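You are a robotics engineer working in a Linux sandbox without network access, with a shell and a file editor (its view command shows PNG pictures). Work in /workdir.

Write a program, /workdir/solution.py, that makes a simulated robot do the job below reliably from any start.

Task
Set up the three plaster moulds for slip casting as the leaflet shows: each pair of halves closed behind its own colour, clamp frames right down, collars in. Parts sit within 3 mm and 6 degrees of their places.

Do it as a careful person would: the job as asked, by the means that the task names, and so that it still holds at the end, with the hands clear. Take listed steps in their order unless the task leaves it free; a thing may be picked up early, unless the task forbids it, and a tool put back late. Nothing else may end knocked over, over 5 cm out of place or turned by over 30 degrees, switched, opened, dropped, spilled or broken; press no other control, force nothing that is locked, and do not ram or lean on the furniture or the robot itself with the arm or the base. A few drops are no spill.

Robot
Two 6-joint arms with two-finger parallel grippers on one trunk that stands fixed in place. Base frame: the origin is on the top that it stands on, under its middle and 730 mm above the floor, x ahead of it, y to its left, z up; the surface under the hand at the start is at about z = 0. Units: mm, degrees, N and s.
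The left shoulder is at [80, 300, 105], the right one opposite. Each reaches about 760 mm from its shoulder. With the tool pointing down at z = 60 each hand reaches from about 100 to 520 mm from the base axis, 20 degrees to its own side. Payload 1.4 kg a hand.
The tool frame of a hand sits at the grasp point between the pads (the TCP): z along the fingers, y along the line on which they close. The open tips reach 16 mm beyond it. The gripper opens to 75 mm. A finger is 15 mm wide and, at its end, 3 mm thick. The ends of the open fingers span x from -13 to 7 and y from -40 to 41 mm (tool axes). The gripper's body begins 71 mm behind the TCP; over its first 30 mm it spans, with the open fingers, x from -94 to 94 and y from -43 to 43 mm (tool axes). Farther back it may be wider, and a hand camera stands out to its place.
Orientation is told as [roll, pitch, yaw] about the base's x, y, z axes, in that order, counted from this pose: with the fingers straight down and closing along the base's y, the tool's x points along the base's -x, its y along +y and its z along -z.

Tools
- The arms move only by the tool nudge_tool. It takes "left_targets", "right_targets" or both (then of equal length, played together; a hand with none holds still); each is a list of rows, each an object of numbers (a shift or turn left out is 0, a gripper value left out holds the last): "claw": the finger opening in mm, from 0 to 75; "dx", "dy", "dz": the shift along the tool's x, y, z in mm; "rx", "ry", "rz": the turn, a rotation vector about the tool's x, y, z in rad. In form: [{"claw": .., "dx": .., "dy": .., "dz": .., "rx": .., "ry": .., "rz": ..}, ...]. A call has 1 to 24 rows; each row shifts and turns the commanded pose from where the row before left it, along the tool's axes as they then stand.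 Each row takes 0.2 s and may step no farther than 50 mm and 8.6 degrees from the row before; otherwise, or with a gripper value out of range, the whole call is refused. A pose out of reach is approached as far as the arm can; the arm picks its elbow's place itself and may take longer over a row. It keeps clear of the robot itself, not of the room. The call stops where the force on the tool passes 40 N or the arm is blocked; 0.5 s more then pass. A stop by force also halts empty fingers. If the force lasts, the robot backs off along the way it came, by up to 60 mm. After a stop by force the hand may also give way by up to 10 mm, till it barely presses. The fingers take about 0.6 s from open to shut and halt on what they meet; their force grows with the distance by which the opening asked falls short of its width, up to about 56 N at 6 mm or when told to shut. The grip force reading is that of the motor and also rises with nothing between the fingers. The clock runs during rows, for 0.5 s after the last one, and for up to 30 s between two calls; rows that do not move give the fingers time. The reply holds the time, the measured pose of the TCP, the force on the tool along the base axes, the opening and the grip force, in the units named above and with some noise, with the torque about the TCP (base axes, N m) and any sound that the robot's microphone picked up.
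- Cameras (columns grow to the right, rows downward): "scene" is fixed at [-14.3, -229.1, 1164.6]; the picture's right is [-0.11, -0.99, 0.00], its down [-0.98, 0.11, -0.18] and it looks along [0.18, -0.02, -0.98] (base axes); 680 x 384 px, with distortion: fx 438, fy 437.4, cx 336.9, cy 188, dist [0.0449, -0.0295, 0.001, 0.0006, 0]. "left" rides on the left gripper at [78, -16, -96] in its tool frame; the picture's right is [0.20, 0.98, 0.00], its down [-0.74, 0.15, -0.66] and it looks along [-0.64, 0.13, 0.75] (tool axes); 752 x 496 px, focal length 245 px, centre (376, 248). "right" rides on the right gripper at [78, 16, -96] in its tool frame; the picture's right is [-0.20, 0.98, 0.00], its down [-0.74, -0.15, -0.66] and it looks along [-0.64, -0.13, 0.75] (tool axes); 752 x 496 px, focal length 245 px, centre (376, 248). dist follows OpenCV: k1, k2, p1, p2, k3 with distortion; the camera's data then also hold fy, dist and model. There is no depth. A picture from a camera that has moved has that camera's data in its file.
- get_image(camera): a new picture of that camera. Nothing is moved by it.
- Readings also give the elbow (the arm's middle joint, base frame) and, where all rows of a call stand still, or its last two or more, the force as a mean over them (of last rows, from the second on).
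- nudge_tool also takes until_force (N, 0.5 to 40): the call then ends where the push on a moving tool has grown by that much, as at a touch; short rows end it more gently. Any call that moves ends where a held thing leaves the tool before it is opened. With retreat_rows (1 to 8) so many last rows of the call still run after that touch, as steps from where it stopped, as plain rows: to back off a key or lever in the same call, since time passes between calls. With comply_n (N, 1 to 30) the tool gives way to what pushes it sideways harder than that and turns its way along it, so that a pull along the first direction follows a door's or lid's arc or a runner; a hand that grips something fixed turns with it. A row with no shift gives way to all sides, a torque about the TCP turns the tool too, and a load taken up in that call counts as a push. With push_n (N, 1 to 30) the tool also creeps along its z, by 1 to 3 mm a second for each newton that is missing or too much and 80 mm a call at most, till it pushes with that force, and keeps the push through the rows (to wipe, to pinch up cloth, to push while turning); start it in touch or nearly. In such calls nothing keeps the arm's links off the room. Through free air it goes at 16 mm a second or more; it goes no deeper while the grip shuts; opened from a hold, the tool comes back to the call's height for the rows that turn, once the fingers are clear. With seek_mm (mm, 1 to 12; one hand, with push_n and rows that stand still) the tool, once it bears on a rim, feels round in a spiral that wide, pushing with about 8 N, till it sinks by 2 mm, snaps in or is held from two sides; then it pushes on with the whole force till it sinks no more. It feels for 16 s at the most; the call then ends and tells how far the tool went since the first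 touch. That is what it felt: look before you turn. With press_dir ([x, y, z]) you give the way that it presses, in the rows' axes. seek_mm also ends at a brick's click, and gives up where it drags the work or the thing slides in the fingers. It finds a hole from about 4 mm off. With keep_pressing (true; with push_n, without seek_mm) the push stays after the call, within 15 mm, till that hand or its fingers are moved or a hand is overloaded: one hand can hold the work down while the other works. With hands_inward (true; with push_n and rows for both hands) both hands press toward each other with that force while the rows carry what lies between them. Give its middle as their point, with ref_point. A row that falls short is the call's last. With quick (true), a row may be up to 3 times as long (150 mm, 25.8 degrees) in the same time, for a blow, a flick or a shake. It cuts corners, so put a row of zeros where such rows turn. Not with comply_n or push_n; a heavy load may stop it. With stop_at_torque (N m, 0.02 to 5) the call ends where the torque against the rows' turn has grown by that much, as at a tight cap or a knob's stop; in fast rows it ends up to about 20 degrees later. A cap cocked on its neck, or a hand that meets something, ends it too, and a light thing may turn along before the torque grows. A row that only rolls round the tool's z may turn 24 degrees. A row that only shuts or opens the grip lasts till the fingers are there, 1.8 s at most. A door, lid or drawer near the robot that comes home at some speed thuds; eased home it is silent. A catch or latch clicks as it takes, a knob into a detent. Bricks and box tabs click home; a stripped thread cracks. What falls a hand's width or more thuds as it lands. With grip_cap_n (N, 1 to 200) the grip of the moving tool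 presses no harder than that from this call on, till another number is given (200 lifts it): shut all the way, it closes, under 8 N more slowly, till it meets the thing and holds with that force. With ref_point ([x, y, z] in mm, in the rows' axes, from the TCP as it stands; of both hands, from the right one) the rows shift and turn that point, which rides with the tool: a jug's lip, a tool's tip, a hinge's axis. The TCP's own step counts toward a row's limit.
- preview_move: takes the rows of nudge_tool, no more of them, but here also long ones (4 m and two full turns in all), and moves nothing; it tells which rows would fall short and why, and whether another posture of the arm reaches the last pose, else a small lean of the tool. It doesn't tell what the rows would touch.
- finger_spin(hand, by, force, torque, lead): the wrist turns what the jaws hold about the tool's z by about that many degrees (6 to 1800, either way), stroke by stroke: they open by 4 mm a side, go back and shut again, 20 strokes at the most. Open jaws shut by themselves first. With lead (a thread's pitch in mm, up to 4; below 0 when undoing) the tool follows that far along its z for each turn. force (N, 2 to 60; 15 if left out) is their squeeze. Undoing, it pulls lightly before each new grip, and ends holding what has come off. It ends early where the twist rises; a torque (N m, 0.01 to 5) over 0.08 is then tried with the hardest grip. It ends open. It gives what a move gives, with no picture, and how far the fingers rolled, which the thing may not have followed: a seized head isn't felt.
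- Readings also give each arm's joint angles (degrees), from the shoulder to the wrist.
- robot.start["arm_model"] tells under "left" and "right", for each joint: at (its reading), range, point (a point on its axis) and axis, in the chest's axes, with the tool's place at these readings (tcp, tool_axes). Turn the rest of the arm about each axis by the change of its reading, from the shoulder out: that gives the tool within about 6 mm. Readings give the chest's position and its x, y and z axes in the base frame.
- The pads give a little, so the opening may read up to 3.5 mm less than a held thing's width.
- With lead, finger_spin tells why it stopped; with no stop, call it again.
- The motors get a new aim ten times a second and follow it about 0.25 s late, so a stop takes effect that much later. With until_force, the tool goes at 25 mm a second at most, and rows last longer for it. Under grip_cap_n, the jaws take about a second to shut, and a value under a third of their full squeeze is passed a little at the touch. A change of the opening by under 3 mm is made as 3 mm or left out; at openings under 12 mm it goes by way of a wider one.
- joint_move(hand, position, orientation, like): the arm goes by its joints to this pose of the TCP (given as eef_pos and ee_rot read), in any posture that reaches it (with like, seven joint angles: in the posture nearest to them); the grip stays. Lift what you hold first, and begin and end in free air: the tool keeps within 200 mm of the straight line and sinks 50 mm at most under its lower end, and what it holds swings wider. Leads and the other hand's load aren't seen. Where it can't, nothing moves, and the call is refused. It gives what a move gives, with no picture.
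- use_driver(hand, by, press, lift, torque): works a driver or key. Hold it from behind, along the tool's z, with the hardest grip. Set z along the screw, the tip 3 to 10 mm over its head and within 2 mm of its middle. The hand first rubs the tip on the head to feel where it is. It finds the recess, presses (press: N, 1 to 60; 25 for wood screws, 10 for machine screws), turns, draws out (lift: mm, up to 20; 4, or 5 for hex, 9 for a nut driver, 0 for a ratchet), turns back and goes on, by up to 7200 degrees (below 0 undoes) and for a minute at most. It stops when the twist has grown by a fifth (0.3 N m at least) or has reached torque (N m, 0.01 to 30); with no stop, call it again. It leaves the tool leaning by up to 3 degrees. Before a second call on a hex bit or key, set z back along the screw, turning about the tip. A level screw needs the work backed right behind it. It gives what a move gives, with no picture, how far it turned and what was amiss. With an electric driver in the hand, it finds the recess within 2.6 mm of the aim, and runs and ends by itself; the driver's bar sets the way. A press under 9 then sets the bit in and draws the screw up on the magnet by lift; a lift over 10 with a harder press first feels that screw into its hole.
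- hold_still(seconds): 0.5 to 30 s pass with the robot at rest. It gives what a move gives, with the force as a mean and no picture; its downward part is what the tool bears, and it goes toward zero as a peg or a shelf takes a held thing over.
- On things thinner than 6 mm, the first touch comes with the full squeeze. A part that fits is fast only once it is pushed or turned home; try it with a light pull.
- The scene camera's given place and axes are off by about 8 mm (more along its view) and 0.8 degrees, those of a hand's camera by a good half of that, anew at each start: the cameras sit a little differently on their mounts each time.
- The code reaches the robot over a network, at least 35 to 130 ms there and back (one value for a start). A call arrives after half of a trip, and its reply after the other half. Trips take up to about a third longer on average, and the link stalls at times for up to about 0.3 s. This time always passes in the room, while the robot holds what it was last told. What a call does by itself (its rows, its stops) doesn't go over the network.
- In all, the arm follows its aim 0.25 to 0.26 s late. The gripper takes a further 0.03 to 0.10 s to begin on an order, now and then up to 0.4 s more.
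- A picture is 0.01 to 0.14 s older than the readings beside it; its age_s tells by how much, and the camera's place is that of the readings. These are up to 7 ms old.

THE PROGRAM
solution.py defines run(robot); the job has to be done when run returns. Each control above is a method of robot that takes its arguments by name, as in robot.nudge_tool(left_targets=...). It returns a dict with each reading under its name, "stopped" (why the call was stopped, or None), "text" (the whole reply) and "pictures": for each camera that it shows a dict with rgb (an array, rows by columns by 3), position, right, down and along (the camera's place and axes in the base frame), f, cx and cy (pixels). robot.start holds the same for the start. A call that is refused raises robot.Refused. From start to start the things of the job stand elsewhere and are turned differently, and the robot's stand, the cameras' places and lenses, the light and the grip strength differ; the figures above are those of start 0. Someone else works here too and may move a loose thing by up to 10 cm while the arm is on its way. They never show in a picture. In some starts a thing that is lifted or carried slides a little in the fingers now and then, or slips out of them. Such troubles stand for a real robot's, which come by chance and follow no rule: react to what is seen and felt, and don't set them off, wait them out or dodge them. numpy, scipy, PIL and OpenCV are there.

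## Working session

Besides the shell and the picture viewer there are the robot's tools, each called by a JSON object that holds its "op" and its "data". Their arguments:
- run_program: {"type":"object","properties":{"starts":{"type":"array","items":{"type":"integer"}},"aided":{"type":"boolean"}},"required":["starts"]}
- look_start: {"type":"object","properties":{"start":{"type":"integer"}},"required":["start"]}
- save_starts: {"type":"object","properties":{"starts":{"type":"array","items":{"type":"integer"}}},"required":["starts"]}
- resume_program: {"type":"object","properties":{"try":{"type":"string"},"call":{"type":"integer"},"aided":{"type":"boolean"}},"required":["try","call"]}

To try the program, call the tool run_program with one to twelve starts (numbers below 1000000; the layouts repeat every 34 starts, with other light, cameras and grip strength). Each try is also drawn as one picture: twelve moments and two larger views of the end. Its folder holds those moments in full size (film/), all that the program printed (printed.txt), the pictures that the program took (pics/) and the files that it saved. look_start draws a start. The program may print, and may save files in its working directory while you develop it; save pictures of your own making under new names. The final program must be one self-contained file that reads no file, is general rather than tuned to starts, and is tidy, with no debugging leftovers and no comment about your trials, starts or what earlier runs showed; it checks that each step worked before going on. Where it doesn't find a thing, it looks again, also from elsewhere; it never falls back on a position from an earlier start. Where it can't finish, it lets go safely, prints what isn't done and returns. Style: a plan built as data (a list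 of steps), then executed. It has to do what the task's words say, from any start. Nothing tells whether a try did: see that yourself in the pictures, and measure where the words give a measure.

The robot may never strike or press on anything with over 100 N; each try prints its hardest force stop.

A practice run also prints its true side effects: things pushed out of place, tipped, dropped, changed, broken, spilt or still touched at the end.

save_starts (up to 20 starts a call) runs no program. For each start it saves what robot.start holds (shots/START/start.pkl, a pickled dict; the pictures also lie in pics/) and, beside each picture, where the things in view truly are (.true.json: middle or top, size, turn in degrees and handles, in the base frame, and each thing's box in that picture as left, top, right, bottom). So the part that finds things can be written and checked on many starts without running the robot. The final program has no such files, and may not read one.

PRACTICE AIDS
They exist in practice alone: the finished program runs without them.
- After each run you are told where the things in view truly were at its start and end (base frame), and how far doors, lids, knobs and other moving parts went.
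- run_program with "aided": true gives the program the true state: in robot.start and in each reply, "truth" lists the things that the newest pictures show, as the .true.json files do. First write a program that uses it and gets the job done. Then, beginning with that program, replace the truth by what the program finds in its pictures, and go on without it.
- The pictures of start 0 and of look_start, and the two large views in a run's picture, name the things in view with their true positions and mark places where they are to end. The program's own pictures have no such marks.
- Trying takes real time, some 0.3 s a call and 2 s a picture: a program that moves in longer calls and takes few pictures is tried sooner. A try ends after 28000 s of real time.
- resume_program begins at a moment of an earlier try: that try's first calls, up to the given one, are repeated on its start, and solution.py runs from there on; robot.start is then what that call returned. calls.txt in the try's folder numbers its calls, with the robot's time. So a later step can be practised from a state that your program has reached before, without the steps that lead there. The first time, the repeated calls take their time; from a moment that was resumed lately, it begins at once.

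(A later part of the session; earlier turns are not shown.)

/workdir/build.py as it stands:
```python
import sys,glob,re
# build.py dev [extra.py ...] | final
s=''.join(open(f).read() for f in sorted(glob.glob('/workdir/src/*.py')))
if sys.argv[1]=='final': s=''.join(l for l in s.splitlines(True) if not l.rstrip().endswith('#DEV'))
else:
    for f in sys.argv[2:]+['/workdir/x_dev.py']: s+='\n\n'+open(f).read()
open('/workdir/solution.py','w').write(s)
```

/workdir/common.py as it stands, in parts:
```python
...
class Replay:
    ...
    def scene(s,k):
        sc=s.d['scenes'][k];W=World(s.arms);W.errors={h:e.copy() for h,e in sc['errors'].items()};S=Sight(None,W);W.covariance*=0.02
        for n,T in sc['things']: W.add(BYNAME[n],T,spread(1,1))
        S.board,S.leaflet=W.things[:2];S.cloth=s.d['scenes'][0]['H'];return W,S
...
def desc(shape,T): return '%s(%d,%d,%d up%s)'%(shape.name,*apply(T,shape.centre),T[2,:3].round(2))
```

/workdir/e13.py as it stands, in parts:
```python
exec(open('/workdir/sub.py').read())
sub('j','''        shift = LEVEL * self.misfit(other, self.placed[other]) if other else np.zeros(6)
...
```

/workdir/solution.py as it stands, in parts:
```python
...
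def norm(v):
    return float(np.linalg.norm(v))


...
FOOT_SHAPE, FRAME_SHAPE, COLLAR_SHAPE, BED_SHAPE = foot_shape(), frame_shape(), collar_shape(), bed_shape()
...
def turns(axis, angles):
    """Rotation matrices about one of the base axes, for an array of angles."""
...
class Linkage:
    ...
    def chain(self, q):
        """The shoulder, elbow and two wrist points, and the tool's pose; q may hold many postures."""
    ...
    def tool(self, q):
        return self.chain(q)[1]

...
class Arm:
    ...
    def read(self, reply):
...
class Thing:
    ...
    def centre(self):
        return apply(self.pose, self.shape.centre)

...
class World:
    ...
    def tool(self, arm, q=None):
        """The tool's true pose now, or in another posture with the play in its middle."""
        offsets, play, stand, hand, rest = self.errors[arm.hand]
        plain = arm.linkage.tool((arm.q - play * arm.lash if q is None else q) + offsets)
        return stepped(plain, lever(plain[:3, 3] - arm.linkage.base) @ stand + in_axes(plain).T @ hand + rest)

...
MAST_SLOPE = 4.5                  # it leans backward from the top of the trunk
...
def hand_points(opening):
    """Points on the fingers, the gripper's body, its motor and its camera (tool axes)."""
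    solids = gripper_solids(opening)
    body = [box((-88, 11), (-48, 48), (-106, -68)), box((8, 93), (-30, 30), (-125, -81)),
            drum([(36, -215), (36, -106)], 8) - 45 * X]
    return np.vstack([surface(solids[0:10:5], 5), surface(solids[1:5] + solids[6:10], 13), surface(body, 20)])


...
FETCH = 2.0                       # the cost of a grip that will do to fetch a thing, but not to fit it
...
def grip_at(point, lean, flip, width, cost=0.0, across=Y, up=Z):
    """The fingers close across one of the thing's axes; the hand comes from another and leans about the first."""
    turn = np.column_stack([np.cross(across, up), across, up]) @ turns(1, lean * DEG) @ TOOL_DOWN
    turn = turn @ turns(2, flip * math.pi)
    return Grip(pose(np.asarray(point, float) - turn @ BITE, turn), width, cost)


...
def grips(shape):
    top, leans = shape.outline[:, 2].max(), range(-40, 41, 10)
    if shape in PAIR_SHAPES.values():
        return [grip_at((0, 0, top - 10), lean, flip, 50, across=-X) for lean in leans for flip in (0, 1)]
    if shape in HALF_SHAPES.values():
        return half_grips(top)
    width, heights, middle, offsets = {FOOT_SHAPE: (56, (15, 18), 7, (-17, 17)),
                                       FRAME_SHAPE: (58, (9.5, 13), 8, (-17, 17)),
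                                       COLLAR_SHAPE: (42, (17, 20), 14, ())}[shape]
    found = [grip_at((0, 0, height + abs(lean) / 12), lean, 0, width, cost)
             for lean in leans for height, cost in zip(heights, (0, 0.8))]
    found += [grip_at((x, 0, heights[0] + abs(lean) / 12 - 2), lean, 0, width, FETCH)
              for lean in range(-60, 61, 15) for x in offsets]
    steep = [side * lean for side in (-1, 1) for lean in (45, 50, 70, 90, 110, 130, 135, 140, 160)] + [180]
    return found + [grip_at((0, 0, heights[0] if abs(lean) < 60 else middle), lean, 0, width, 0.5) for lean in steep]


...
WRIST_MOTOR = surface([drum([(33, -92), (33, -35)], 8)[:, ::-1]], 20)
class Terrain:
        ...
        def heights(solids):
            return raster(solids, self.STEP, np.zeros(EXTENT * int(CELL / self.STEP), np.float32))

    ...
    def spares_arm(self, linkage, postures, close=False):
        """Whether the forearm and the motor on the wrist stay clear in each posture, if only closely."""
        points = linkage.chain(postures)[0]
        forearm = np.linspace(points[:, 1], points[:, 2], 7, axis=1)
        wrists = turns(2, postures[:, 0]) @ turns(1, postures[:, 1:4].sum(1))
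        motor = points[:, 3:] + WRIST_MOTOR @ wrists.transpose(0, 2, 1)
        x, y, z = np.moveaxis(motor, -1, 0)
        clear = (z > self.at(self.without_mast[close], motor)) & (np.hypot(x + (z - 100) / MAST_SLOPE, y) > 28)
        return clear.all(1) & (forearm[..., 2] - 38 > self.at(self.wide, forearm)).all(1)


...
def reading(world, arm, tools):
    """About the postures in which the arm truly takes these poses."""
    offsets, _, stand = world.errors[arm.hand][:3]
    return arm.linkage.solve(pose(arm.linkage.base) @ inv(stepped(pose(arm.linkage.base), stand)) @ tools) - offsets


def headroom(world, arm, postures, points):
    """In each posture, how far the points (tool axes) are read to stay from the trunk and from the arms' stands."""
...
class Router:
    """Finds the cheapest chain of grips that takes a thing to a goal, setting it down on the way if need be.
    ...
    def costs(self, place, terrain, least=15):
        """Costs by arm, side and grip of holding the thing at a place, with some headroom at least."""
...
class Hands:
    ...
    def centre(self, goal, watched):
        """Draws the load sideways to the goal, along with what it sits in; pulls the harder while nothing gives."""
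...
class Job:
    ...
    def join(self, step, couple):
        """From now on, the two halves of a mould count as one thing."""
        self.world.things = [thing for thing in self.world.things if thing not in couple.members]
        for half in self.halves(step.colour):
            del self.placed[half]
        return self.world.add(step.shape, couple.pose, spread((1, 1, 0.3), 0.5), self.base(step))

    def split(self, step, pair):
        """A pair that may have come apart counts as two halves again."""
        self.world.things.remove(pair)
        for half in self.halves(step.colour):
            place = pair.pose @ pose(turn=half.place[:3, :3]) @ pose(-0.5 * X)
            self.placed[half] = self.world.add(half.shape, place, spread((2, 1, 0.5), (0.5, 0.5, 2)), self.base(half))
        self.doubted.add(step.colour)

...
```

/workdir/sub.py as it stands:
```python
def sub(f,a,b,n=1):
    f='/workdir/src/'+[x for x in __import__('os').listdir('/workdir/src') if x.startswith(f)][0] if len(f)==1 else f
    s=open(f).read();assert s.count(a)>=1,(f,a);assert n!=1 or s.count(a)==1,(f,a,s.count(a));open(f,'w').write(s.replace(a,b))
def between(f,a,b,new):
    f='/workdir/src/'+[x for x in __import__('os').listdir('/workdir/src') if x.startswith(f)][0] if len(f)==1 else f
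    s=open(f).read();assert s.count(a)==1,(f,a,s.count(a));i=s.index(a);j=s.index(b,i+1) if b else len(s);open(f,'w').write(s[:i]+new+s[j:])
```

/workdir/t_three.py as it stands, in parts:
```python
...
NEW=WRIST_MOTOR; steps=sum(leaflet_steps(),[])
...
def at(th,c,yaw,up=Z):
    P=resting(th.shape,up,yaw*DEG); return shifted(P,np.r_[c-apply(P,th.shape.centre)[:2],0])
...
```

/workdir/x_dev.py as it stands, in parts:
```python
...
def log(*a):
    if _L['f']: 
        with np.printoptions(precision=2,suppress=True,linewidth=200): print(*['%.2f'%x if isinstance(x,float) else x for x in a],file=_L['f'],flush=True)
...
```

View /workdir/v/a.png

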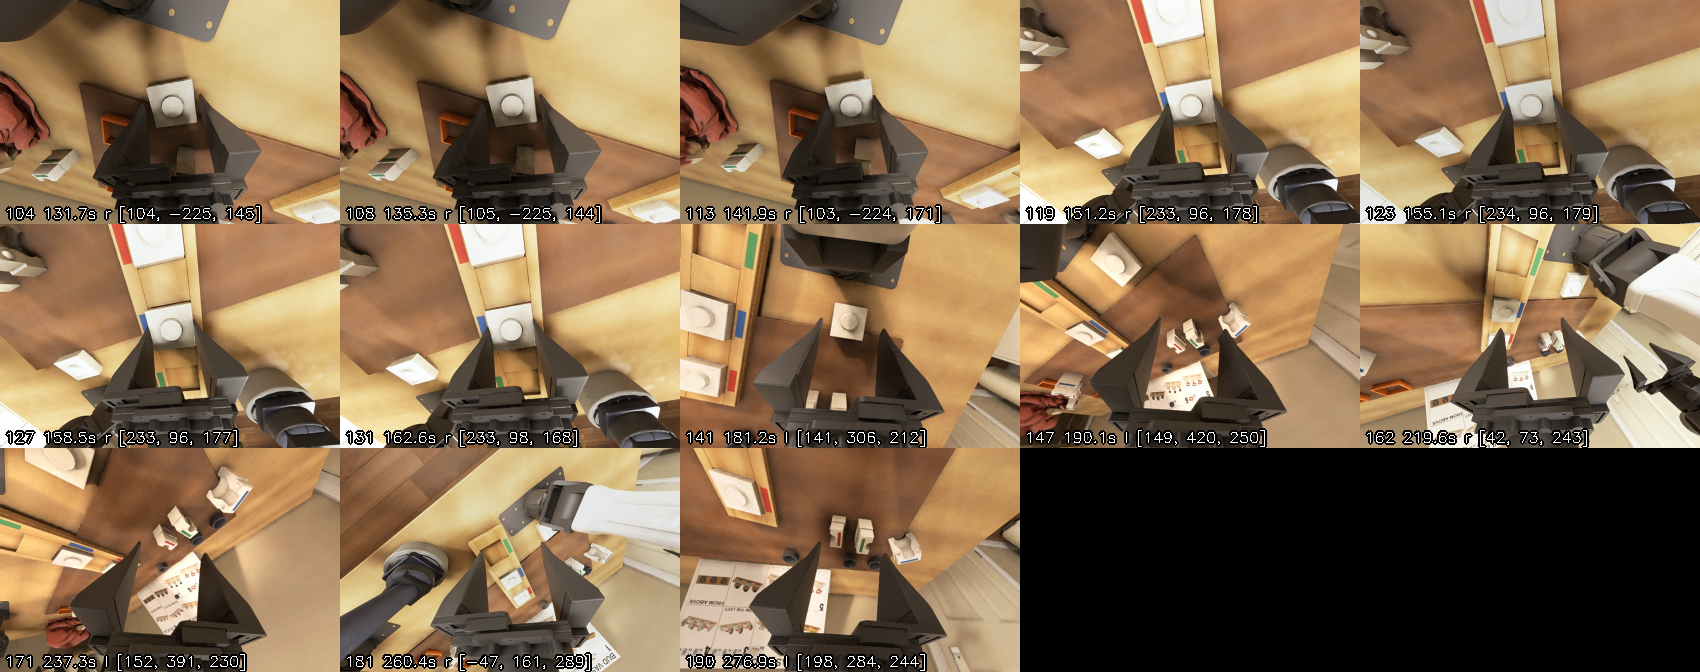

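```bash
cd /workdir && export OMP_NUM_THREADS=1 OPENBLAS_NUM_THREADS=1 && cat > t_four.py <<'EOF'
import sys,re
src=open('/workdir/t_three.py').read().split("if sys.argv[1]")[0]; exec(src)
def listing(run,k,name,near,new,top=9):
    global WRIST_MOTOR
    R=Replay(run); W,S=R.scene(k); th=min((t for t in W.things if t.shape.name==name),key=lambda t:norm(t.centre[:2]-near))
    for P in new(th):
        th.pose=P; print(' at',desc(th.shape,P)); WRIST_MOTOR=NEW[:1]*0; r=Router(S,th,lambda *a:0,True); WRIST_MOTOR=NEW; out=[]
        for i,t,g in np.argwhere(np.isfinite(r.first.costs)):
            arm=W.arms[i]; tool=P@r.sides[t,g]; q=reading(W,arm,tool[None]); L=arm.linkage
            M=L.chain(q)[0][:,3:]+NEW@(turns(2,q[:,0])@turns(1,q[:,1:4].sum(1))).transpose(0,2,1)
            gap=headroom(W,arm,q,hand_points(r.grips[g].opening))[0]
            out.append((gap,'    %s w%d tcp %s z %s gap %.0f cost %.1f motor %.0f mast %.0f'%(arm.hand,r.grips[g].width,tool[:3,3].round(),tool[:3,2],gap,r.first.costs[i,t,g],(M[...,2]-r.terrain.at(r.terrain.without_mast[1],M)).min(),np.hypot(M[...,0]+(M[...,2]-100)/4.5,M[...,1]).min())))
        print('\n'.join(l for _,l in sorted(out)[::-1][:top]))
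_grips=grips
@functools.cache
def grips(shape):
    g=list(_grips(shape))
    if shape is FOOT_SHAPE: g+=[grip_at((x,0,15+abs(lean)/12-2),lean,0,56,FETCH) for lean in range(-60,61,5) for x in (-23,23)]
    elif 'half' in shape.name:
        h=shape.outline[:,2].max(); g+=[grip_at((-12.5,21*s,h-8),lean,f,25,FETCH,-X) for s in(-1,1) for f in (0,1) for lean in range(-30,31,10)]
    return g
if sys.argv[1]=='a': listing('022_start235',7,'red half',(62,160),lambda th:[th.pose,at(th,(66,155),156+180),at(th,(66,155),156)],12)
else: listing('020_start164',0,'foot',(165,325),lambda th:[th.pose,at(th,(140,307),-87)],14)
EOF
(timeout 100 python t_four.py a > /tmp/a.txt 2>&1 & timeout 100 python t_four.py b > /tmp/b.txt 2>&1; wait); cat /tmp/a.txt /tmp/b.txt; grep -n "^FETCH\|^BITE" solution.py; grep "== DO foot\|risk left .1[4-8].. 3" runs/020_start164/log.txt runs/023_start266/log.txt | cut -c1-120
```

```text
 at red half(59,154,23 up[ 0. -0.  1.])
    left w25 tcp [ 67. 166.  45.] z [ 0.1  0.3 -0.9] gap 42 cost 5.4 motor 11 mast 9
    left w25 tcp [ 68. 170.  47.] z [ 0.1  0.3 -0.9] gap 41 cost 5.2 motor 14 mast 5
    right w50 tcp [ 66. 151.  45.] z [-0.5  0.2 -0.9] gap 40 cost 5.6 motor 127 mast 217
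    left w50 tcp [ 55. 157.  45.] z [ 0.5 -0.2 -0.9] gap 39 cost 5.8 motor 180 mast 86
    left w50 tcp [ 61. 154.  46.] z [ 0. -0. -1.] gap 39 cost 5.1 motor 179 mast 117
    left w50 tcp [ 66. 151.  45.] z [-0.5  0.2 -0.9] gap 38 cost 6.6 motor 69 mast 179
    right w25 tcp [ 68. 170.  47.] z [ 0.1  0.3 -0.9] gap 37 cost 5.6 motor 87 mast 192
    right w50 tcp [ 61. 154.  46.] z [ 0. -0. -1.] gap 37 cost 6.1 motor 176 mast 194
    left w50 tcp [ 61. 154.  46.] z [ 0. -0. -1.] gap 36 cost 5.4 motor 180 mast 86
    left w25 tcp [ 54. 139.  45.] z [ 0. -0. -1.] gap 35 cost 5.4 motor 67 mast 18
    left w25 tcp [ 69. 172.  48.] z [ 0.1  0.2 -1. ] gap 34 cost 4.9 motor 44 mast 24
    left w56 tcp [ 59. 155.  26.] z [ 0. -0. -1.] gap 34 cost 4.5 motor 159 mast 111
 at red half(66,155,23 up[0. 0. 1.])
    left w25 tcp [ 73. 167.  44.] z [ 0.1  0.3 -0.9] gap 41 cost 5.3 motor 11 mast 2
    right w50 tcp [ 73. 152.  45.] z [-0.5  0.2 -0.9] gap 40 cost 5.6 motor 117 mast 224
    left w50 tcp [ 67. 154.  46.] z [ 0.  0. -1.] gap 39 cost 5.1 motor 179 mast 127
    left w50 tcp [ 62. 157.  45.] z [ 0.5 -0.2 -0.9] gap 39 cost 5.7 motor 181 mast 87
    left w50 tcp [ 73. 152.  45.] z [-0.5  0.2 -0.9] gap 39 cost 6.5 motor 68 mast 187
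    left w25 tcp [ 60. 139.  45.] z [ 0.  0. -1.] gap 39 cost 5.2 motor 66 mast 24
    left w25 tcp [ 75. 170.  47.] z [ 0.1  0.3 -0.9] gap 38 cost 5.7 motor 14 mast 4
    right w25 tcp [ 75. 170.  47.] z [ 0.1  0.3 -0.9] gap 38 cost 8.3 motor 88 mast 195
    left w50 tcp [ 67. 154.  46.] z [ 0.  0. -1.] gap 37 cost 5.5 motor 180 mast 88
    right w50 tcp [ 67. 154.  46.] z [ 0.  0. -1.] gap 37 cost 6.1 motor 180 mast 198
    left w25 tcp [ 60. 137.  48.] z [-0.1 -0.2 -1. ] gap 36 cost 13.7 motor 90 mast 56
    left w25 tcp [ 59. 135.  48.] z [ 0.  0. -1.] gap 35 cost 5.0 motor 69 mast 21
 at red half(66,155,23 up[0. 0. 1.])
    left w25 tcp [ 70. 168.  44.] z [ 0.1  0.3 -0.9] gap 41 cost 5.2 motor 11 mast 3
    right w50 tcp [ 70. 153.  45.] z [-0.5  0.2 -0.9] gap 39 cost 5.8 motor 119 mast 222
    left w25 tcp [ 72. 172.  47.] z [ 0.1  0.3 -0.9] gap 38 cost 5.6 motor 14 mast 1
    left w25 tcp [ 58. 140.  45.] z [ 0.  0. -1.] gap 38 cost 5.1 motor 66 mast 22
    left w50 tcp [ 59. 158.  45.] z [ 0.5 -0.2 -0.9] gap 38 cost 5.9 motor 180 mast 88
    left w50 tcp [ 65. 156.  46.] z [ 0.  0. -1.] gap 38 cost 5.3 motor 179 mast 124
    left w56 tcp [ 71. 153.  25.] z [ 0.  0. -1.] gap 37 cost 4.1 motor 158 mast 126
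    right w25 tcp [ 72. 172.  47.] z [ 0.1  0.3 -0.9] gap 37 cost 8.3 motor 88 mast 195
    left w50 tcp [ 70. 153.  45.] z [-0.5  0.2 -0.9] gap 37 cost 6.7 motor 68 mast 185
    left w56 tcp [ 72. 152.  25.] z [-0.2  0.1 -1. ] gap 37 cost 4.3 motor 137 mast 154
    left w56 tcp [ 74. 152.  25.] z [-0.3  0.1 -0.9] gap 36 cost 4.6 motor 90 mast 171
    right w50 tcp [ 65. 156.  46.] z [ 0.  0. -1.] gap 35 cost 6.3 motor 180 mast 198
 at foot(160,326,16 up[0.2 0.  1. ])
    left w56 tcp [187. 326.  35.] z [-0.5  0.  -0.8] gap 83 cost 11.9 motor 2 mast 458
    left w56 tcp [181. 326.  34.] z [-0.5  0.  -0.8] gap 77 cost 11.9 motor -5 mast 453
    left w56 tcp [186. 326.  35.] z [-0.5  0.  -0.9] gap 72 cost 5.3 motor 13 mast 454
    left w56 tcp [186. 326.  35.] z [-0.4  0.  -0.9] gap 61 cost 4.9 motor 29 mast 450
    left w56 tcp [185. 326.  35.] z [-0.3  0.  -1. ] gap 51 cost 5.6 motor 44 mast 445
    left w56 tcp [163. 326.  35.] z [-0.5  0.  -0.9] gap 50 cost 3.9 motor 13 mast 438
    left w56 tcp [163. 326.  32.] z [-0.5  0.  -0.9] gap 50 cost 3.4 motor 10 mast 438
    left w56 tcp [157. 355.  29.] z [ 0.2 -0.6 -0.8] gap 49 cost 5.8 motor 40 mast 525
    left w56 tcp [179. 326.  34.] z [-0.3  0.  -1. ] gap 45 cost 3.9 motor 43 mast 441
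    left w56 tcp [157. 355.  29.] z [ 0.2 -0.6 -0.8] gap 43 cost 7.7 motor 57 mast 520
    left w56 tcp [156. 332.  34.] z [ 0.2 -0.6 -0.8] gap 41 cost 8.4 motor 46 mast 503
    left w56 tcp [184. 326.  35.] z [-0.2  0.  -1. ] gap 41 cost 6.6 motor 59 mast 439
    left w56 tcp [157. 332.  31.] z [ 0.2 -0.6 -0.8] gap 40 cost 8.0 motor 43 mast 503
    left w56 tcp [157. 354.  29.] z [ 0.2 -0.5 -0.9] gap 40 cost 7.3 motor 75 mast 514
 at foot(140,307,11 up[0. 0. 1.])
    left w56 tcp [167. 308.  24.] z [-0.4 -0.  -0.9] gap 42 cost 7.3 motor 12 mast 427
    left w56 tcp [145. 307.  29.] z [-0.5 -0.  -0.9] gap 33 cost 8.7 motor 1 mast 415
    left w56 tcp [145. 307.  26.] z [-0.5 -0.  -0.9] gap 32 cost 8.3 motor -2 mast 414
    left w56 tcp [166. 308.  24.] z [-0.3 -0.  -0.9] gap 32 cost 14.3 motor 27 mast 422
    left w56 tcp [128. 306.  24.] z [-0.5 -0.  -0.9] gap 16 cost 17.3 motor -4 mast 402
1444:BITE = np.array([0, 0, 10.0])     # the point between the fingertips that a grip is aimed by (tool axes)
1474:FETCH = 2.0                       # the cost of a grip that will do to fetch a thing, but not to fit it
runs/020_start164/log.txt:== risk left [163. 326.  32.] [-0.5  0.  -0.9] 6
runs/020_start164/log.txt:== risk left [163. 326.  35.] [-0.5  0.  -0.9] 6
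runs/020_start164/log.txt:== risk left [162. 326.  32.] [-0.3  0.  -1. ] inf
runs/020_start164/log.txt:== risk left [179. 326.  34.] [-0.3  0.  -1. ] inf
runs/020_start164/log.txt:== risk left [161. 326.  35.] [-0.3  0.  -1. ] inf
runs/020_start164/log.txt:== risk left [157. 332.  31.] [ 0.2 -0.6 -0.8] inf
runs/020_start164/log.txt:== risk left [156. 332.  34.] [ 0.2 -0.6 -0.8] inf
runs/020_start164/log.txt:== DO foot of the green mould left True 4.10 [243. 278.  20.] 10 56
runs/020_start164/log.txt:== risk left [164. 328.  28.] [-0.5  0.  -0.8] 6
runs/020_start164/log.txt:== risk left [180. 328.  33.] [-0.5  0.  -0.8] 0
runs/020_start164/log.txt:== DO foot of the red mould right True 6.70 [ 167. -220.   19.] 20 56
runs/020_start164/log.txt:== DO foot of the blue mould left False 9.30 [159. 327.  16.] 45 56
runs/020_start164/log.txt:== DO foot of the blue mould left True 0.00 [230. 334.  21.] 0 56
runs/023_start266/log.txt:== risk left [165. 326.  33.] [-0.5  0.  -0.9] 6
runs/023_start266/log.txt:== risk left [163. 326.  36.] [-0.3  0.  -0.9] inf
runs/023_start266/log.txt:== risk left [164. 326.  36.] [-0.5  0.  -0.9] 6
runs/023_start266/log.txt:== risk left [163. 326.  33.] [-0.3  0.  -0.9] inf
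runs/023_start266/log.txt:== risk left [180. 326.  34.] [-0.3  0.  -0.9] 6
runs/023_start266/log.txt:== risk left [159. 333.  31.] [ 0.2 -0.6 -0.8] inf
runs/023_start266/log.txt:== risk left [158. 333.  34.] [ 0.2 -0.6 -0.8] inf
runs/023_start266/log.txt:== risk left [159. 348.  30.] [ 0.2 -0.5 -0.8] inf
runs/023_start266/log.txt:== DO foot of the red mould left True 0.00 [244. 278.  20.] 0 56
runs/023_start266/log.txt:== risk left [166. 326.  28.] [-0.5  0.  -0.8] 0
runs/023_start266/log.txt:== DO foot of the blue mould right True 6.10 [ 167. -219.   18.] 20 56
runs/023_start266/log.txt:== DO foot of the blue mould left True 0.00 [ 128. -145.   11.] 0 56
runs/023_start266/log.txt:== DO foot of the green mould left False 10.20 [161. 327.  17.] 45 56
runs/023_start266/log.txt:== DO foot of the green mould left True 2.30 [228. 337.  21.] 0 56
```

```bash
cd /workdir && export OMP_NUM_THREADS=1 OPENBLAS_NUM_THREADS=1 && python - <<'EOF'
import pickle
for r in ('022_start235','020_start164','023_start266'):
    L=pickle.load(open(f'runs/{r}/log.pkl','rb')); print(r,'leant:',[(round(d['clock']),[l for l in d['text'].splitlines() if 'leant' in l][0][:90]) for d in L['drives'] if 'leant' in d['text']][:4])
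EOF
cat > e14.py <<'EOF'
exec(open('/workdir/sub.py').read())
sub('g','''        clear = (z > self.at(self.without_mast[close], motor)) & (np.hypot(x + (z - 100) / MAST_SLOPE, y) > 28)
''','''        from_mast = np.hypot(x + (z - 100) / MAST_SLOPE, y)
        clear = (z > self.at(self.without_mast[close], motor)) & (from_mast > (15 if close else 28))
''')
sub('g','''              for lean in range(-60, 61, 15) for x in offsets]
''','''              for lean in range(-60, 61, 15) for x in offsets]
    found += [grip_at((1.25 * x, 0, heights[0]), lean * np.sign(x), 0, width, FETCH + 0.5)
              for lean in (25, 30) for x in offsets]
''')
EOF
python e14.py && python build.py final && python lint.py | tail -2 && diff old/final_v12.py solution.py
sed -i 's/^_grips=grips/_grips=grips;keep=grips/; s/^if sys.argv\[1\]==.a.: listing/grips=keep\nif sys.argv[1]=="a": listing/' t_four.py
cat > ends034.txt <<'EOF'
354 B 190 -123 18 172|F 84 -112 26 -98|s 303 -142 67 -7|s 277 -138 66 173|R 80 -113 76 -8|C 78 -112 95 0|F 188 -126 31 172|t 173 -124 72 172|t 199 -128 74 -9|R 289 -140 75 -7|C 185 -126 113 0|F 292 -141 37 -8|m 68 -110 60 172|m 94 -114 62 -8|R 185 -126 94 -9|C 288 -139 94 0
363 B 162 29 15 81|F 141 -75 27 171|s 136 -88 56 -100|s 140 -62 57 80|R 168 133 80 82|C 136 -74 84 0|F 157 29 28 81|t 150 16 70 -100|t 156 42 70 80|R 137 -75 65 -10|C 149 30 110 0|F 173 133 30 -9|m 172 146 65 82|m 168 121 65 -98|R 151 29 91 -10|C 165 134 99 0
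341 B 205 26 18 126|F 202 25 31 -144|s 257 -52 61 125|s 272 -72 61 -55|R 203 25 94 35|C 203 24 113 0|F 264 -62 32 36|t 209 14 73 -55|t 195 35 73 125|R 264 -62 70 125|C 264 -62 89 0|F 142 109 31 126|m 134 119 67 125|m 149 99 67 -55|R 141 109 82 35|C 141 109 101 0
343 B 230 184 18 -89|F 233 289 32 91|s 232 302 61 91|s 232 277 61 -89|R 234 184 94 2|C 236 80 101 0|F 234 183 31 -179|t 234 171 73 -88|t 233 196 73 92|R 232 289 70 91|C 234 184 113 0|F 235 78 32 91|m 235 65 67 -89|m 235 92 67 91|R 236 78 82 1|C 232 289 89 0
346 B 276 -38 18 -24|F 181 7 31 156|s 168 13 61 156|s 192 1 61 -24|R 374 -78 82 -24|C 277 -37 113 0|F 277 -36 31 -114|t 266 -31 73 155|t 289 -42 73 -25|R 276 -37 94 -25|C 373 -78 101 0|F 373 -78 32 66|m 361 -73 67 156|m 386 -83 67 -24|R 180 7 70 -24|C 180 6 89 0
350 B 265 -52 18 -161|F 265 -55 31 20|s 377 -17 61 20|s 353 -25 61 -160|R 266 -56 94 20|C 366 -21 89 0|F 365 -21 32 -160|t 278 -51 73 20|t 254 -59 73 -160|R 365 -20 70 -70|C 168 -91 101 0|F 167 -90 31 -161|m 155 -95 67 -160|m 179 -86 67 20|R 167 -91 82 -71|C 267 -55 113 0
358 B 296 171 18 -180|F 192 167 31 0|s 414 168 61 1|s 389 168 61 -179|R 402 168 70 1|C 403 168 89 0|F 297 168 31 -90|t 284 168 73 -180|t 309 167 73 0|R 297 167 94 -90|C 191 168 101 0|F 402 168 32 -180|m 179 167 67 179|m 204 167 67 -1|R 191 168 82 -91|C 295 168 113 0
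361 B 269 124 18 167|F 166 144 31 -13|s 383 94 61 -12|s 358 101 61 167|R 371 97 70 -13|C 370 98 89 0|F 268 122 31 77|t 281 117 73 -13|t 256 124 73 167|R 166 145 82 -14|C 268 120 113 0|F 371 97 32 167|m 154 147 67 166|m 178 141 67 -14|R 268 121 94 -13|C 167 145 101 0
366 B 274 83 18 -155|R 181 35 82 -65|C 275 79 113 0|F 180 36 31 115|t 264 74 73 -156|C 179 35 101 0|F 276 81 31 -155|m 168 30 67 -155|m 191 41 67 25|R 275 80 94 -65|C 370 124 89 0
EOF
python t_txt.py ends034.txt; python t_txt3.py ends034.txt
(timeout 100 python t_four.py b > /tmp/b.txt 2>&1 & ONE=1 timeout 150 python fake.py 112 2>&1 | tail -3; wait); cat /tmp/b.txt
```

```text
022_start235 leant: []
020_start164 leant: []
023_start266 leant: []
unused methods: []
long lines: []
1526a1527,1528
>     found += [grip_at((1.25 * x, 0, heights[0]), lean * np.sign(x), 0, width, FETCH + 0.5)
>               for lean in (25, 30) for x in offsets]
1602c1604,1605
<         clear = (z > self.at(self.without_mast[close], motor)) & (np.hypot(x + (z - 100) / MAST_SLOPE, y) > 28)
---
>         from_mast = np.hypot(x + (z - 100) / MAST_SLOPE, y)
>         clear = (z > self.at(self.without_mast[close], motor)) & (from_mast > (15 if close else 28))
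354 parts 15 tilt -3.0 worst side gC=3.8 gR=3.2 gm=3.1 | worst z 0.8 turn 1 half spacing [26.3, 26.3, 26.3]
363 parts 15 tilt 0.0 worst side bC=10.1 gC=10.0 bR=8.1 | worst z 5.0 turn 1 half spacing [26.3, 26.6, 25.3]
341 parts 15 tilt -0.0 worst side rs=1.3 rs=1.2 bF=1.0 | worst z 0.5 turn 1 half spacing [25.0, 25.2, 25.0]
343 parts 15 tilt 0.0 worst side gR=2.3 gC=2.2 gm=1.7 | worst z 0.5 turn 1 half spacing [25.0, 25.0, 27.0]
346 parts 15 tilt 0.0 worst side bR=2.1 rs=1.9 bC=1.8 | worst z 0.5 turn 1 half spacing [26.8, 25.5, 26.9]
350 parts 15 tilt -0.0 worst side gC=2.0 gR=1.6 gm=1.5 | worst z 0.5 turn 1 half spacing [25.3, 25.3, 25.6]
358 parts 15 tilt -0.0 worst side rC=2.1 bR=1.4 bt=1.1 | worst z 0.5 turn 1 half spacing [25.0, 25.0, 25.0]
361 parts 15 tilt -0.0 worst side bt=1.4 bC=1.1 gC=1.1 | worst z 0.5 turn 1 half spacing [25.9, 25.9, 24.7]
366 parts 10 tilt 0.0 worst side gC=1.4 bC=1.3 gR=1.3 | worst z 0.5 turn 1 half spacing [25.5]
354 lean [-0.2  3.1  0. ] downhill [1.  0.1]
    rF(0.6,0.6)=0.9 rs(0.8,-0.0)=0.8 rs(1.6,-0.4)=1.6 rR(1.7,-0.1)=1.7 rC(1.8,-1.0)=2.1
    bF(0.9,0.2)=0.9 bt(1.0,0.1)=1.0 bt(0.2,0.5)=0.5 bR(0.5,0.4)=0.6 bC(-0.5,0.3)=0.6
    gF(0.9,0.8)=1.2 gm(2.5,0.8)=2.6 gm(1.6,1.2)=2.0 gR(2.1,2.1)=2.9 gC(3.2,1.3)=3.4
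363 lean [-5.9 -0.8 -0. ] downhill [-0.1  1. ]
    rF(-0.8,0.1)=0.8 rs(-1.3,0.0)=1.3 rs(-0.5,0.1)=0.5 rR(-0.9,0.1)=0.9 rC(0.2,-0.7)=0.7
    bF(-0.6,0.6)=0.8 bt(-1.2,1.1)=1.7 bt(-0.1,-0.7)=0.7 bR(-0.7,0.0)=0.7 bC(0.3,0.2)=0.3
    gF(-0.4,1.0)=1.0 gm(0.1,0.4)=0.4 gm(0.2,0.4)=0.5 gR(-0.5,0.8)=0.9 gC(0.3,1.9)=2.0
All three moulds are set up.
clock 230.1000000000001
 at foot(160,326,16 up[0.2 0.  1. ])
    left w56 tcp [181. 326.  34.] z [-0.5  0.  -0.8] gap 77 cost 11.9 motor -5 mast 453
    left w56 tcp [163. 326.  35.] z [-0.5  0.  -0.9] gap 50 cost 3.9 motor 13 mast 438
    left w56 tcp [163. 326.  32.] z [-0.5  0.  -0.9] gap 50 cost 3.4 motor 10 mast 438
    left w56 tcp [183. 326.  34.] z [-0.3  0.  -1. ] gap 49 cost 6.1 motor 43 mast 444
    left w56 tcp [179. 326.  34.] z [-0.3  0.  -1. ] gap 45 cost 3.9 motor 43 mast 441
    left w56 tcp [156. 332.  34.] z [ 0.2 -0.6 -0.8] gap 41 cost 8.4 motor 46 mast 503
    left w56 tcp [157. 332.  31.] z [ 0.2 -0.6 -0.8] gap 40 cost 8.0 motor 43 mast 503
    left w56 tcp [157. 352.  29.] z [ 0.2 -0.5 -0.9] gap 39 cost 13.6 motor 74 mast 512
    left w56 tcp [182. 326.  34.] z [-0.2  0.  -1. ] gap 39 cost 7.1 motor 58 mast 438
    left w56 tcp [161. 326.  35.] z [-0.3  0.  -1. ] gap 29 cost 7.7 motor 45 mast 429
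    left w56 tcp [162. 326.  32.] z [-0.3  0.  -1. ] gap 29 cost 7.2 motor 42 mast 429
 at foot(140,307,11 up[0. 0. 1.])
    left w56 tcp [165. 308.  24.] z [-0.4 -0.  -0.9] gap 41 cost 7.7 motor 12 mast 426
    left w56 tcp [145. 307.  29.] z [-0.5 -0.  -0.9] gap 33 cost 8.7 motor 1 mast 415
    left w56 tcp [145. 307.  26.] z [-0.5 -0.  -0.9] gap 32 cost 8.3 motor -2 mast 414
    left w56 tcp [128. 306.  24.] z [-0.5 -0.  -0.9] gap 16 cost 17.3 motor -4 mast 402
```

```bash
cd /workdir && export OMP_NUM_THREADS=1 OPENBLAS_NUM_THREADS=1 && cat > e15.py <<'EOF'
exec(open('/workdir/sub.py').read())
sub('g','''    found += [grip_at((1.25 * x, 0, heights[0]), lean * np.sign(x), 0, width, FETCH + 0.5)
              for lean in (25, 30) for x in offsets]
''','''    found += [grip_at((1.25 * x, 0, heights[0] + lean / 12 - 2), lean * np.sign(x), 0, width, FETCH + 0.5)
              for lean in (25, 35, 40) for x in offsets]
''')
EOF
python e15.py && python build.py final && python lint.py | tail -1 && (timeout 60 python t_four.py b | head -7 & timeout 60 python t_three.py a | tail -9; wait); python -c "import solution as s; print([len(s.grips(x)) for x in (s.FOOT_SHAPE,s.FRAME_SHAPE,s.COLLAR_SHAPE)])"; cp solution.py old/final_v13.py; rm -rf old/v13; cp -r src old/v13; md5sum solution.py
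```

```text
long lines: []
 at foot(160,326,16 up[0.2 0.  1. ])
    left w56 tcp [181. 326.  34.] z [-0.5  0.  -0.8] gap 77 cost 11.9 motor -5 mast 453
    left w56 tcp [185. 326.  35.] z [-0.5  0.  -0.9] gap 70 cost 5.6 motor 13 mast 453
    left w56 tcp [184. 326.  35.] z [-0.4  0.  -0.9] gap 60 cost 5.4 motor 29 mast 449
    left w56 tcp [163. 326.  35.] z [-0.5  0.  -0.9] gap 50 cost 3.9 motor 13 mast 438
    left w56 tcp [163. 326.  32.] z [-0.5  0.  -0.9] gap 50 cost 3.4 motor 10 mast 438
    left w56 tcp [157. 354.  29.] z [ 0.2 -0.6 -0.8] gap 48 cost 6.1 motor 40 mast 523
022_start235 red half(59,154,23 up[ 0. -0.  1.])
 at red half(59,154,23 up[ 0. -0.  1.])
    old reach [65 43] first [41 29] last [15  3] route 5.5 left
    old daring reach [65 43] first [41 29] last [16  3] route 5.5 left
    new daring reach [65 43] first [37 29] last [16  3] route 5.5 left
 at red half(66,155,23 up[0. 0. 1.])
    old reach [65 43] first [41 26] last [15  3] route 6.0 left
    old daring reach [65 43] first [41 26] last [16  3] route 6.0 left
    new daring reach [65 43] first [37 24] last [16  3] route 6.0 left
[61, 61, 37]
719473c35e38cc561dd0d3ba8b090575  solution.py
```

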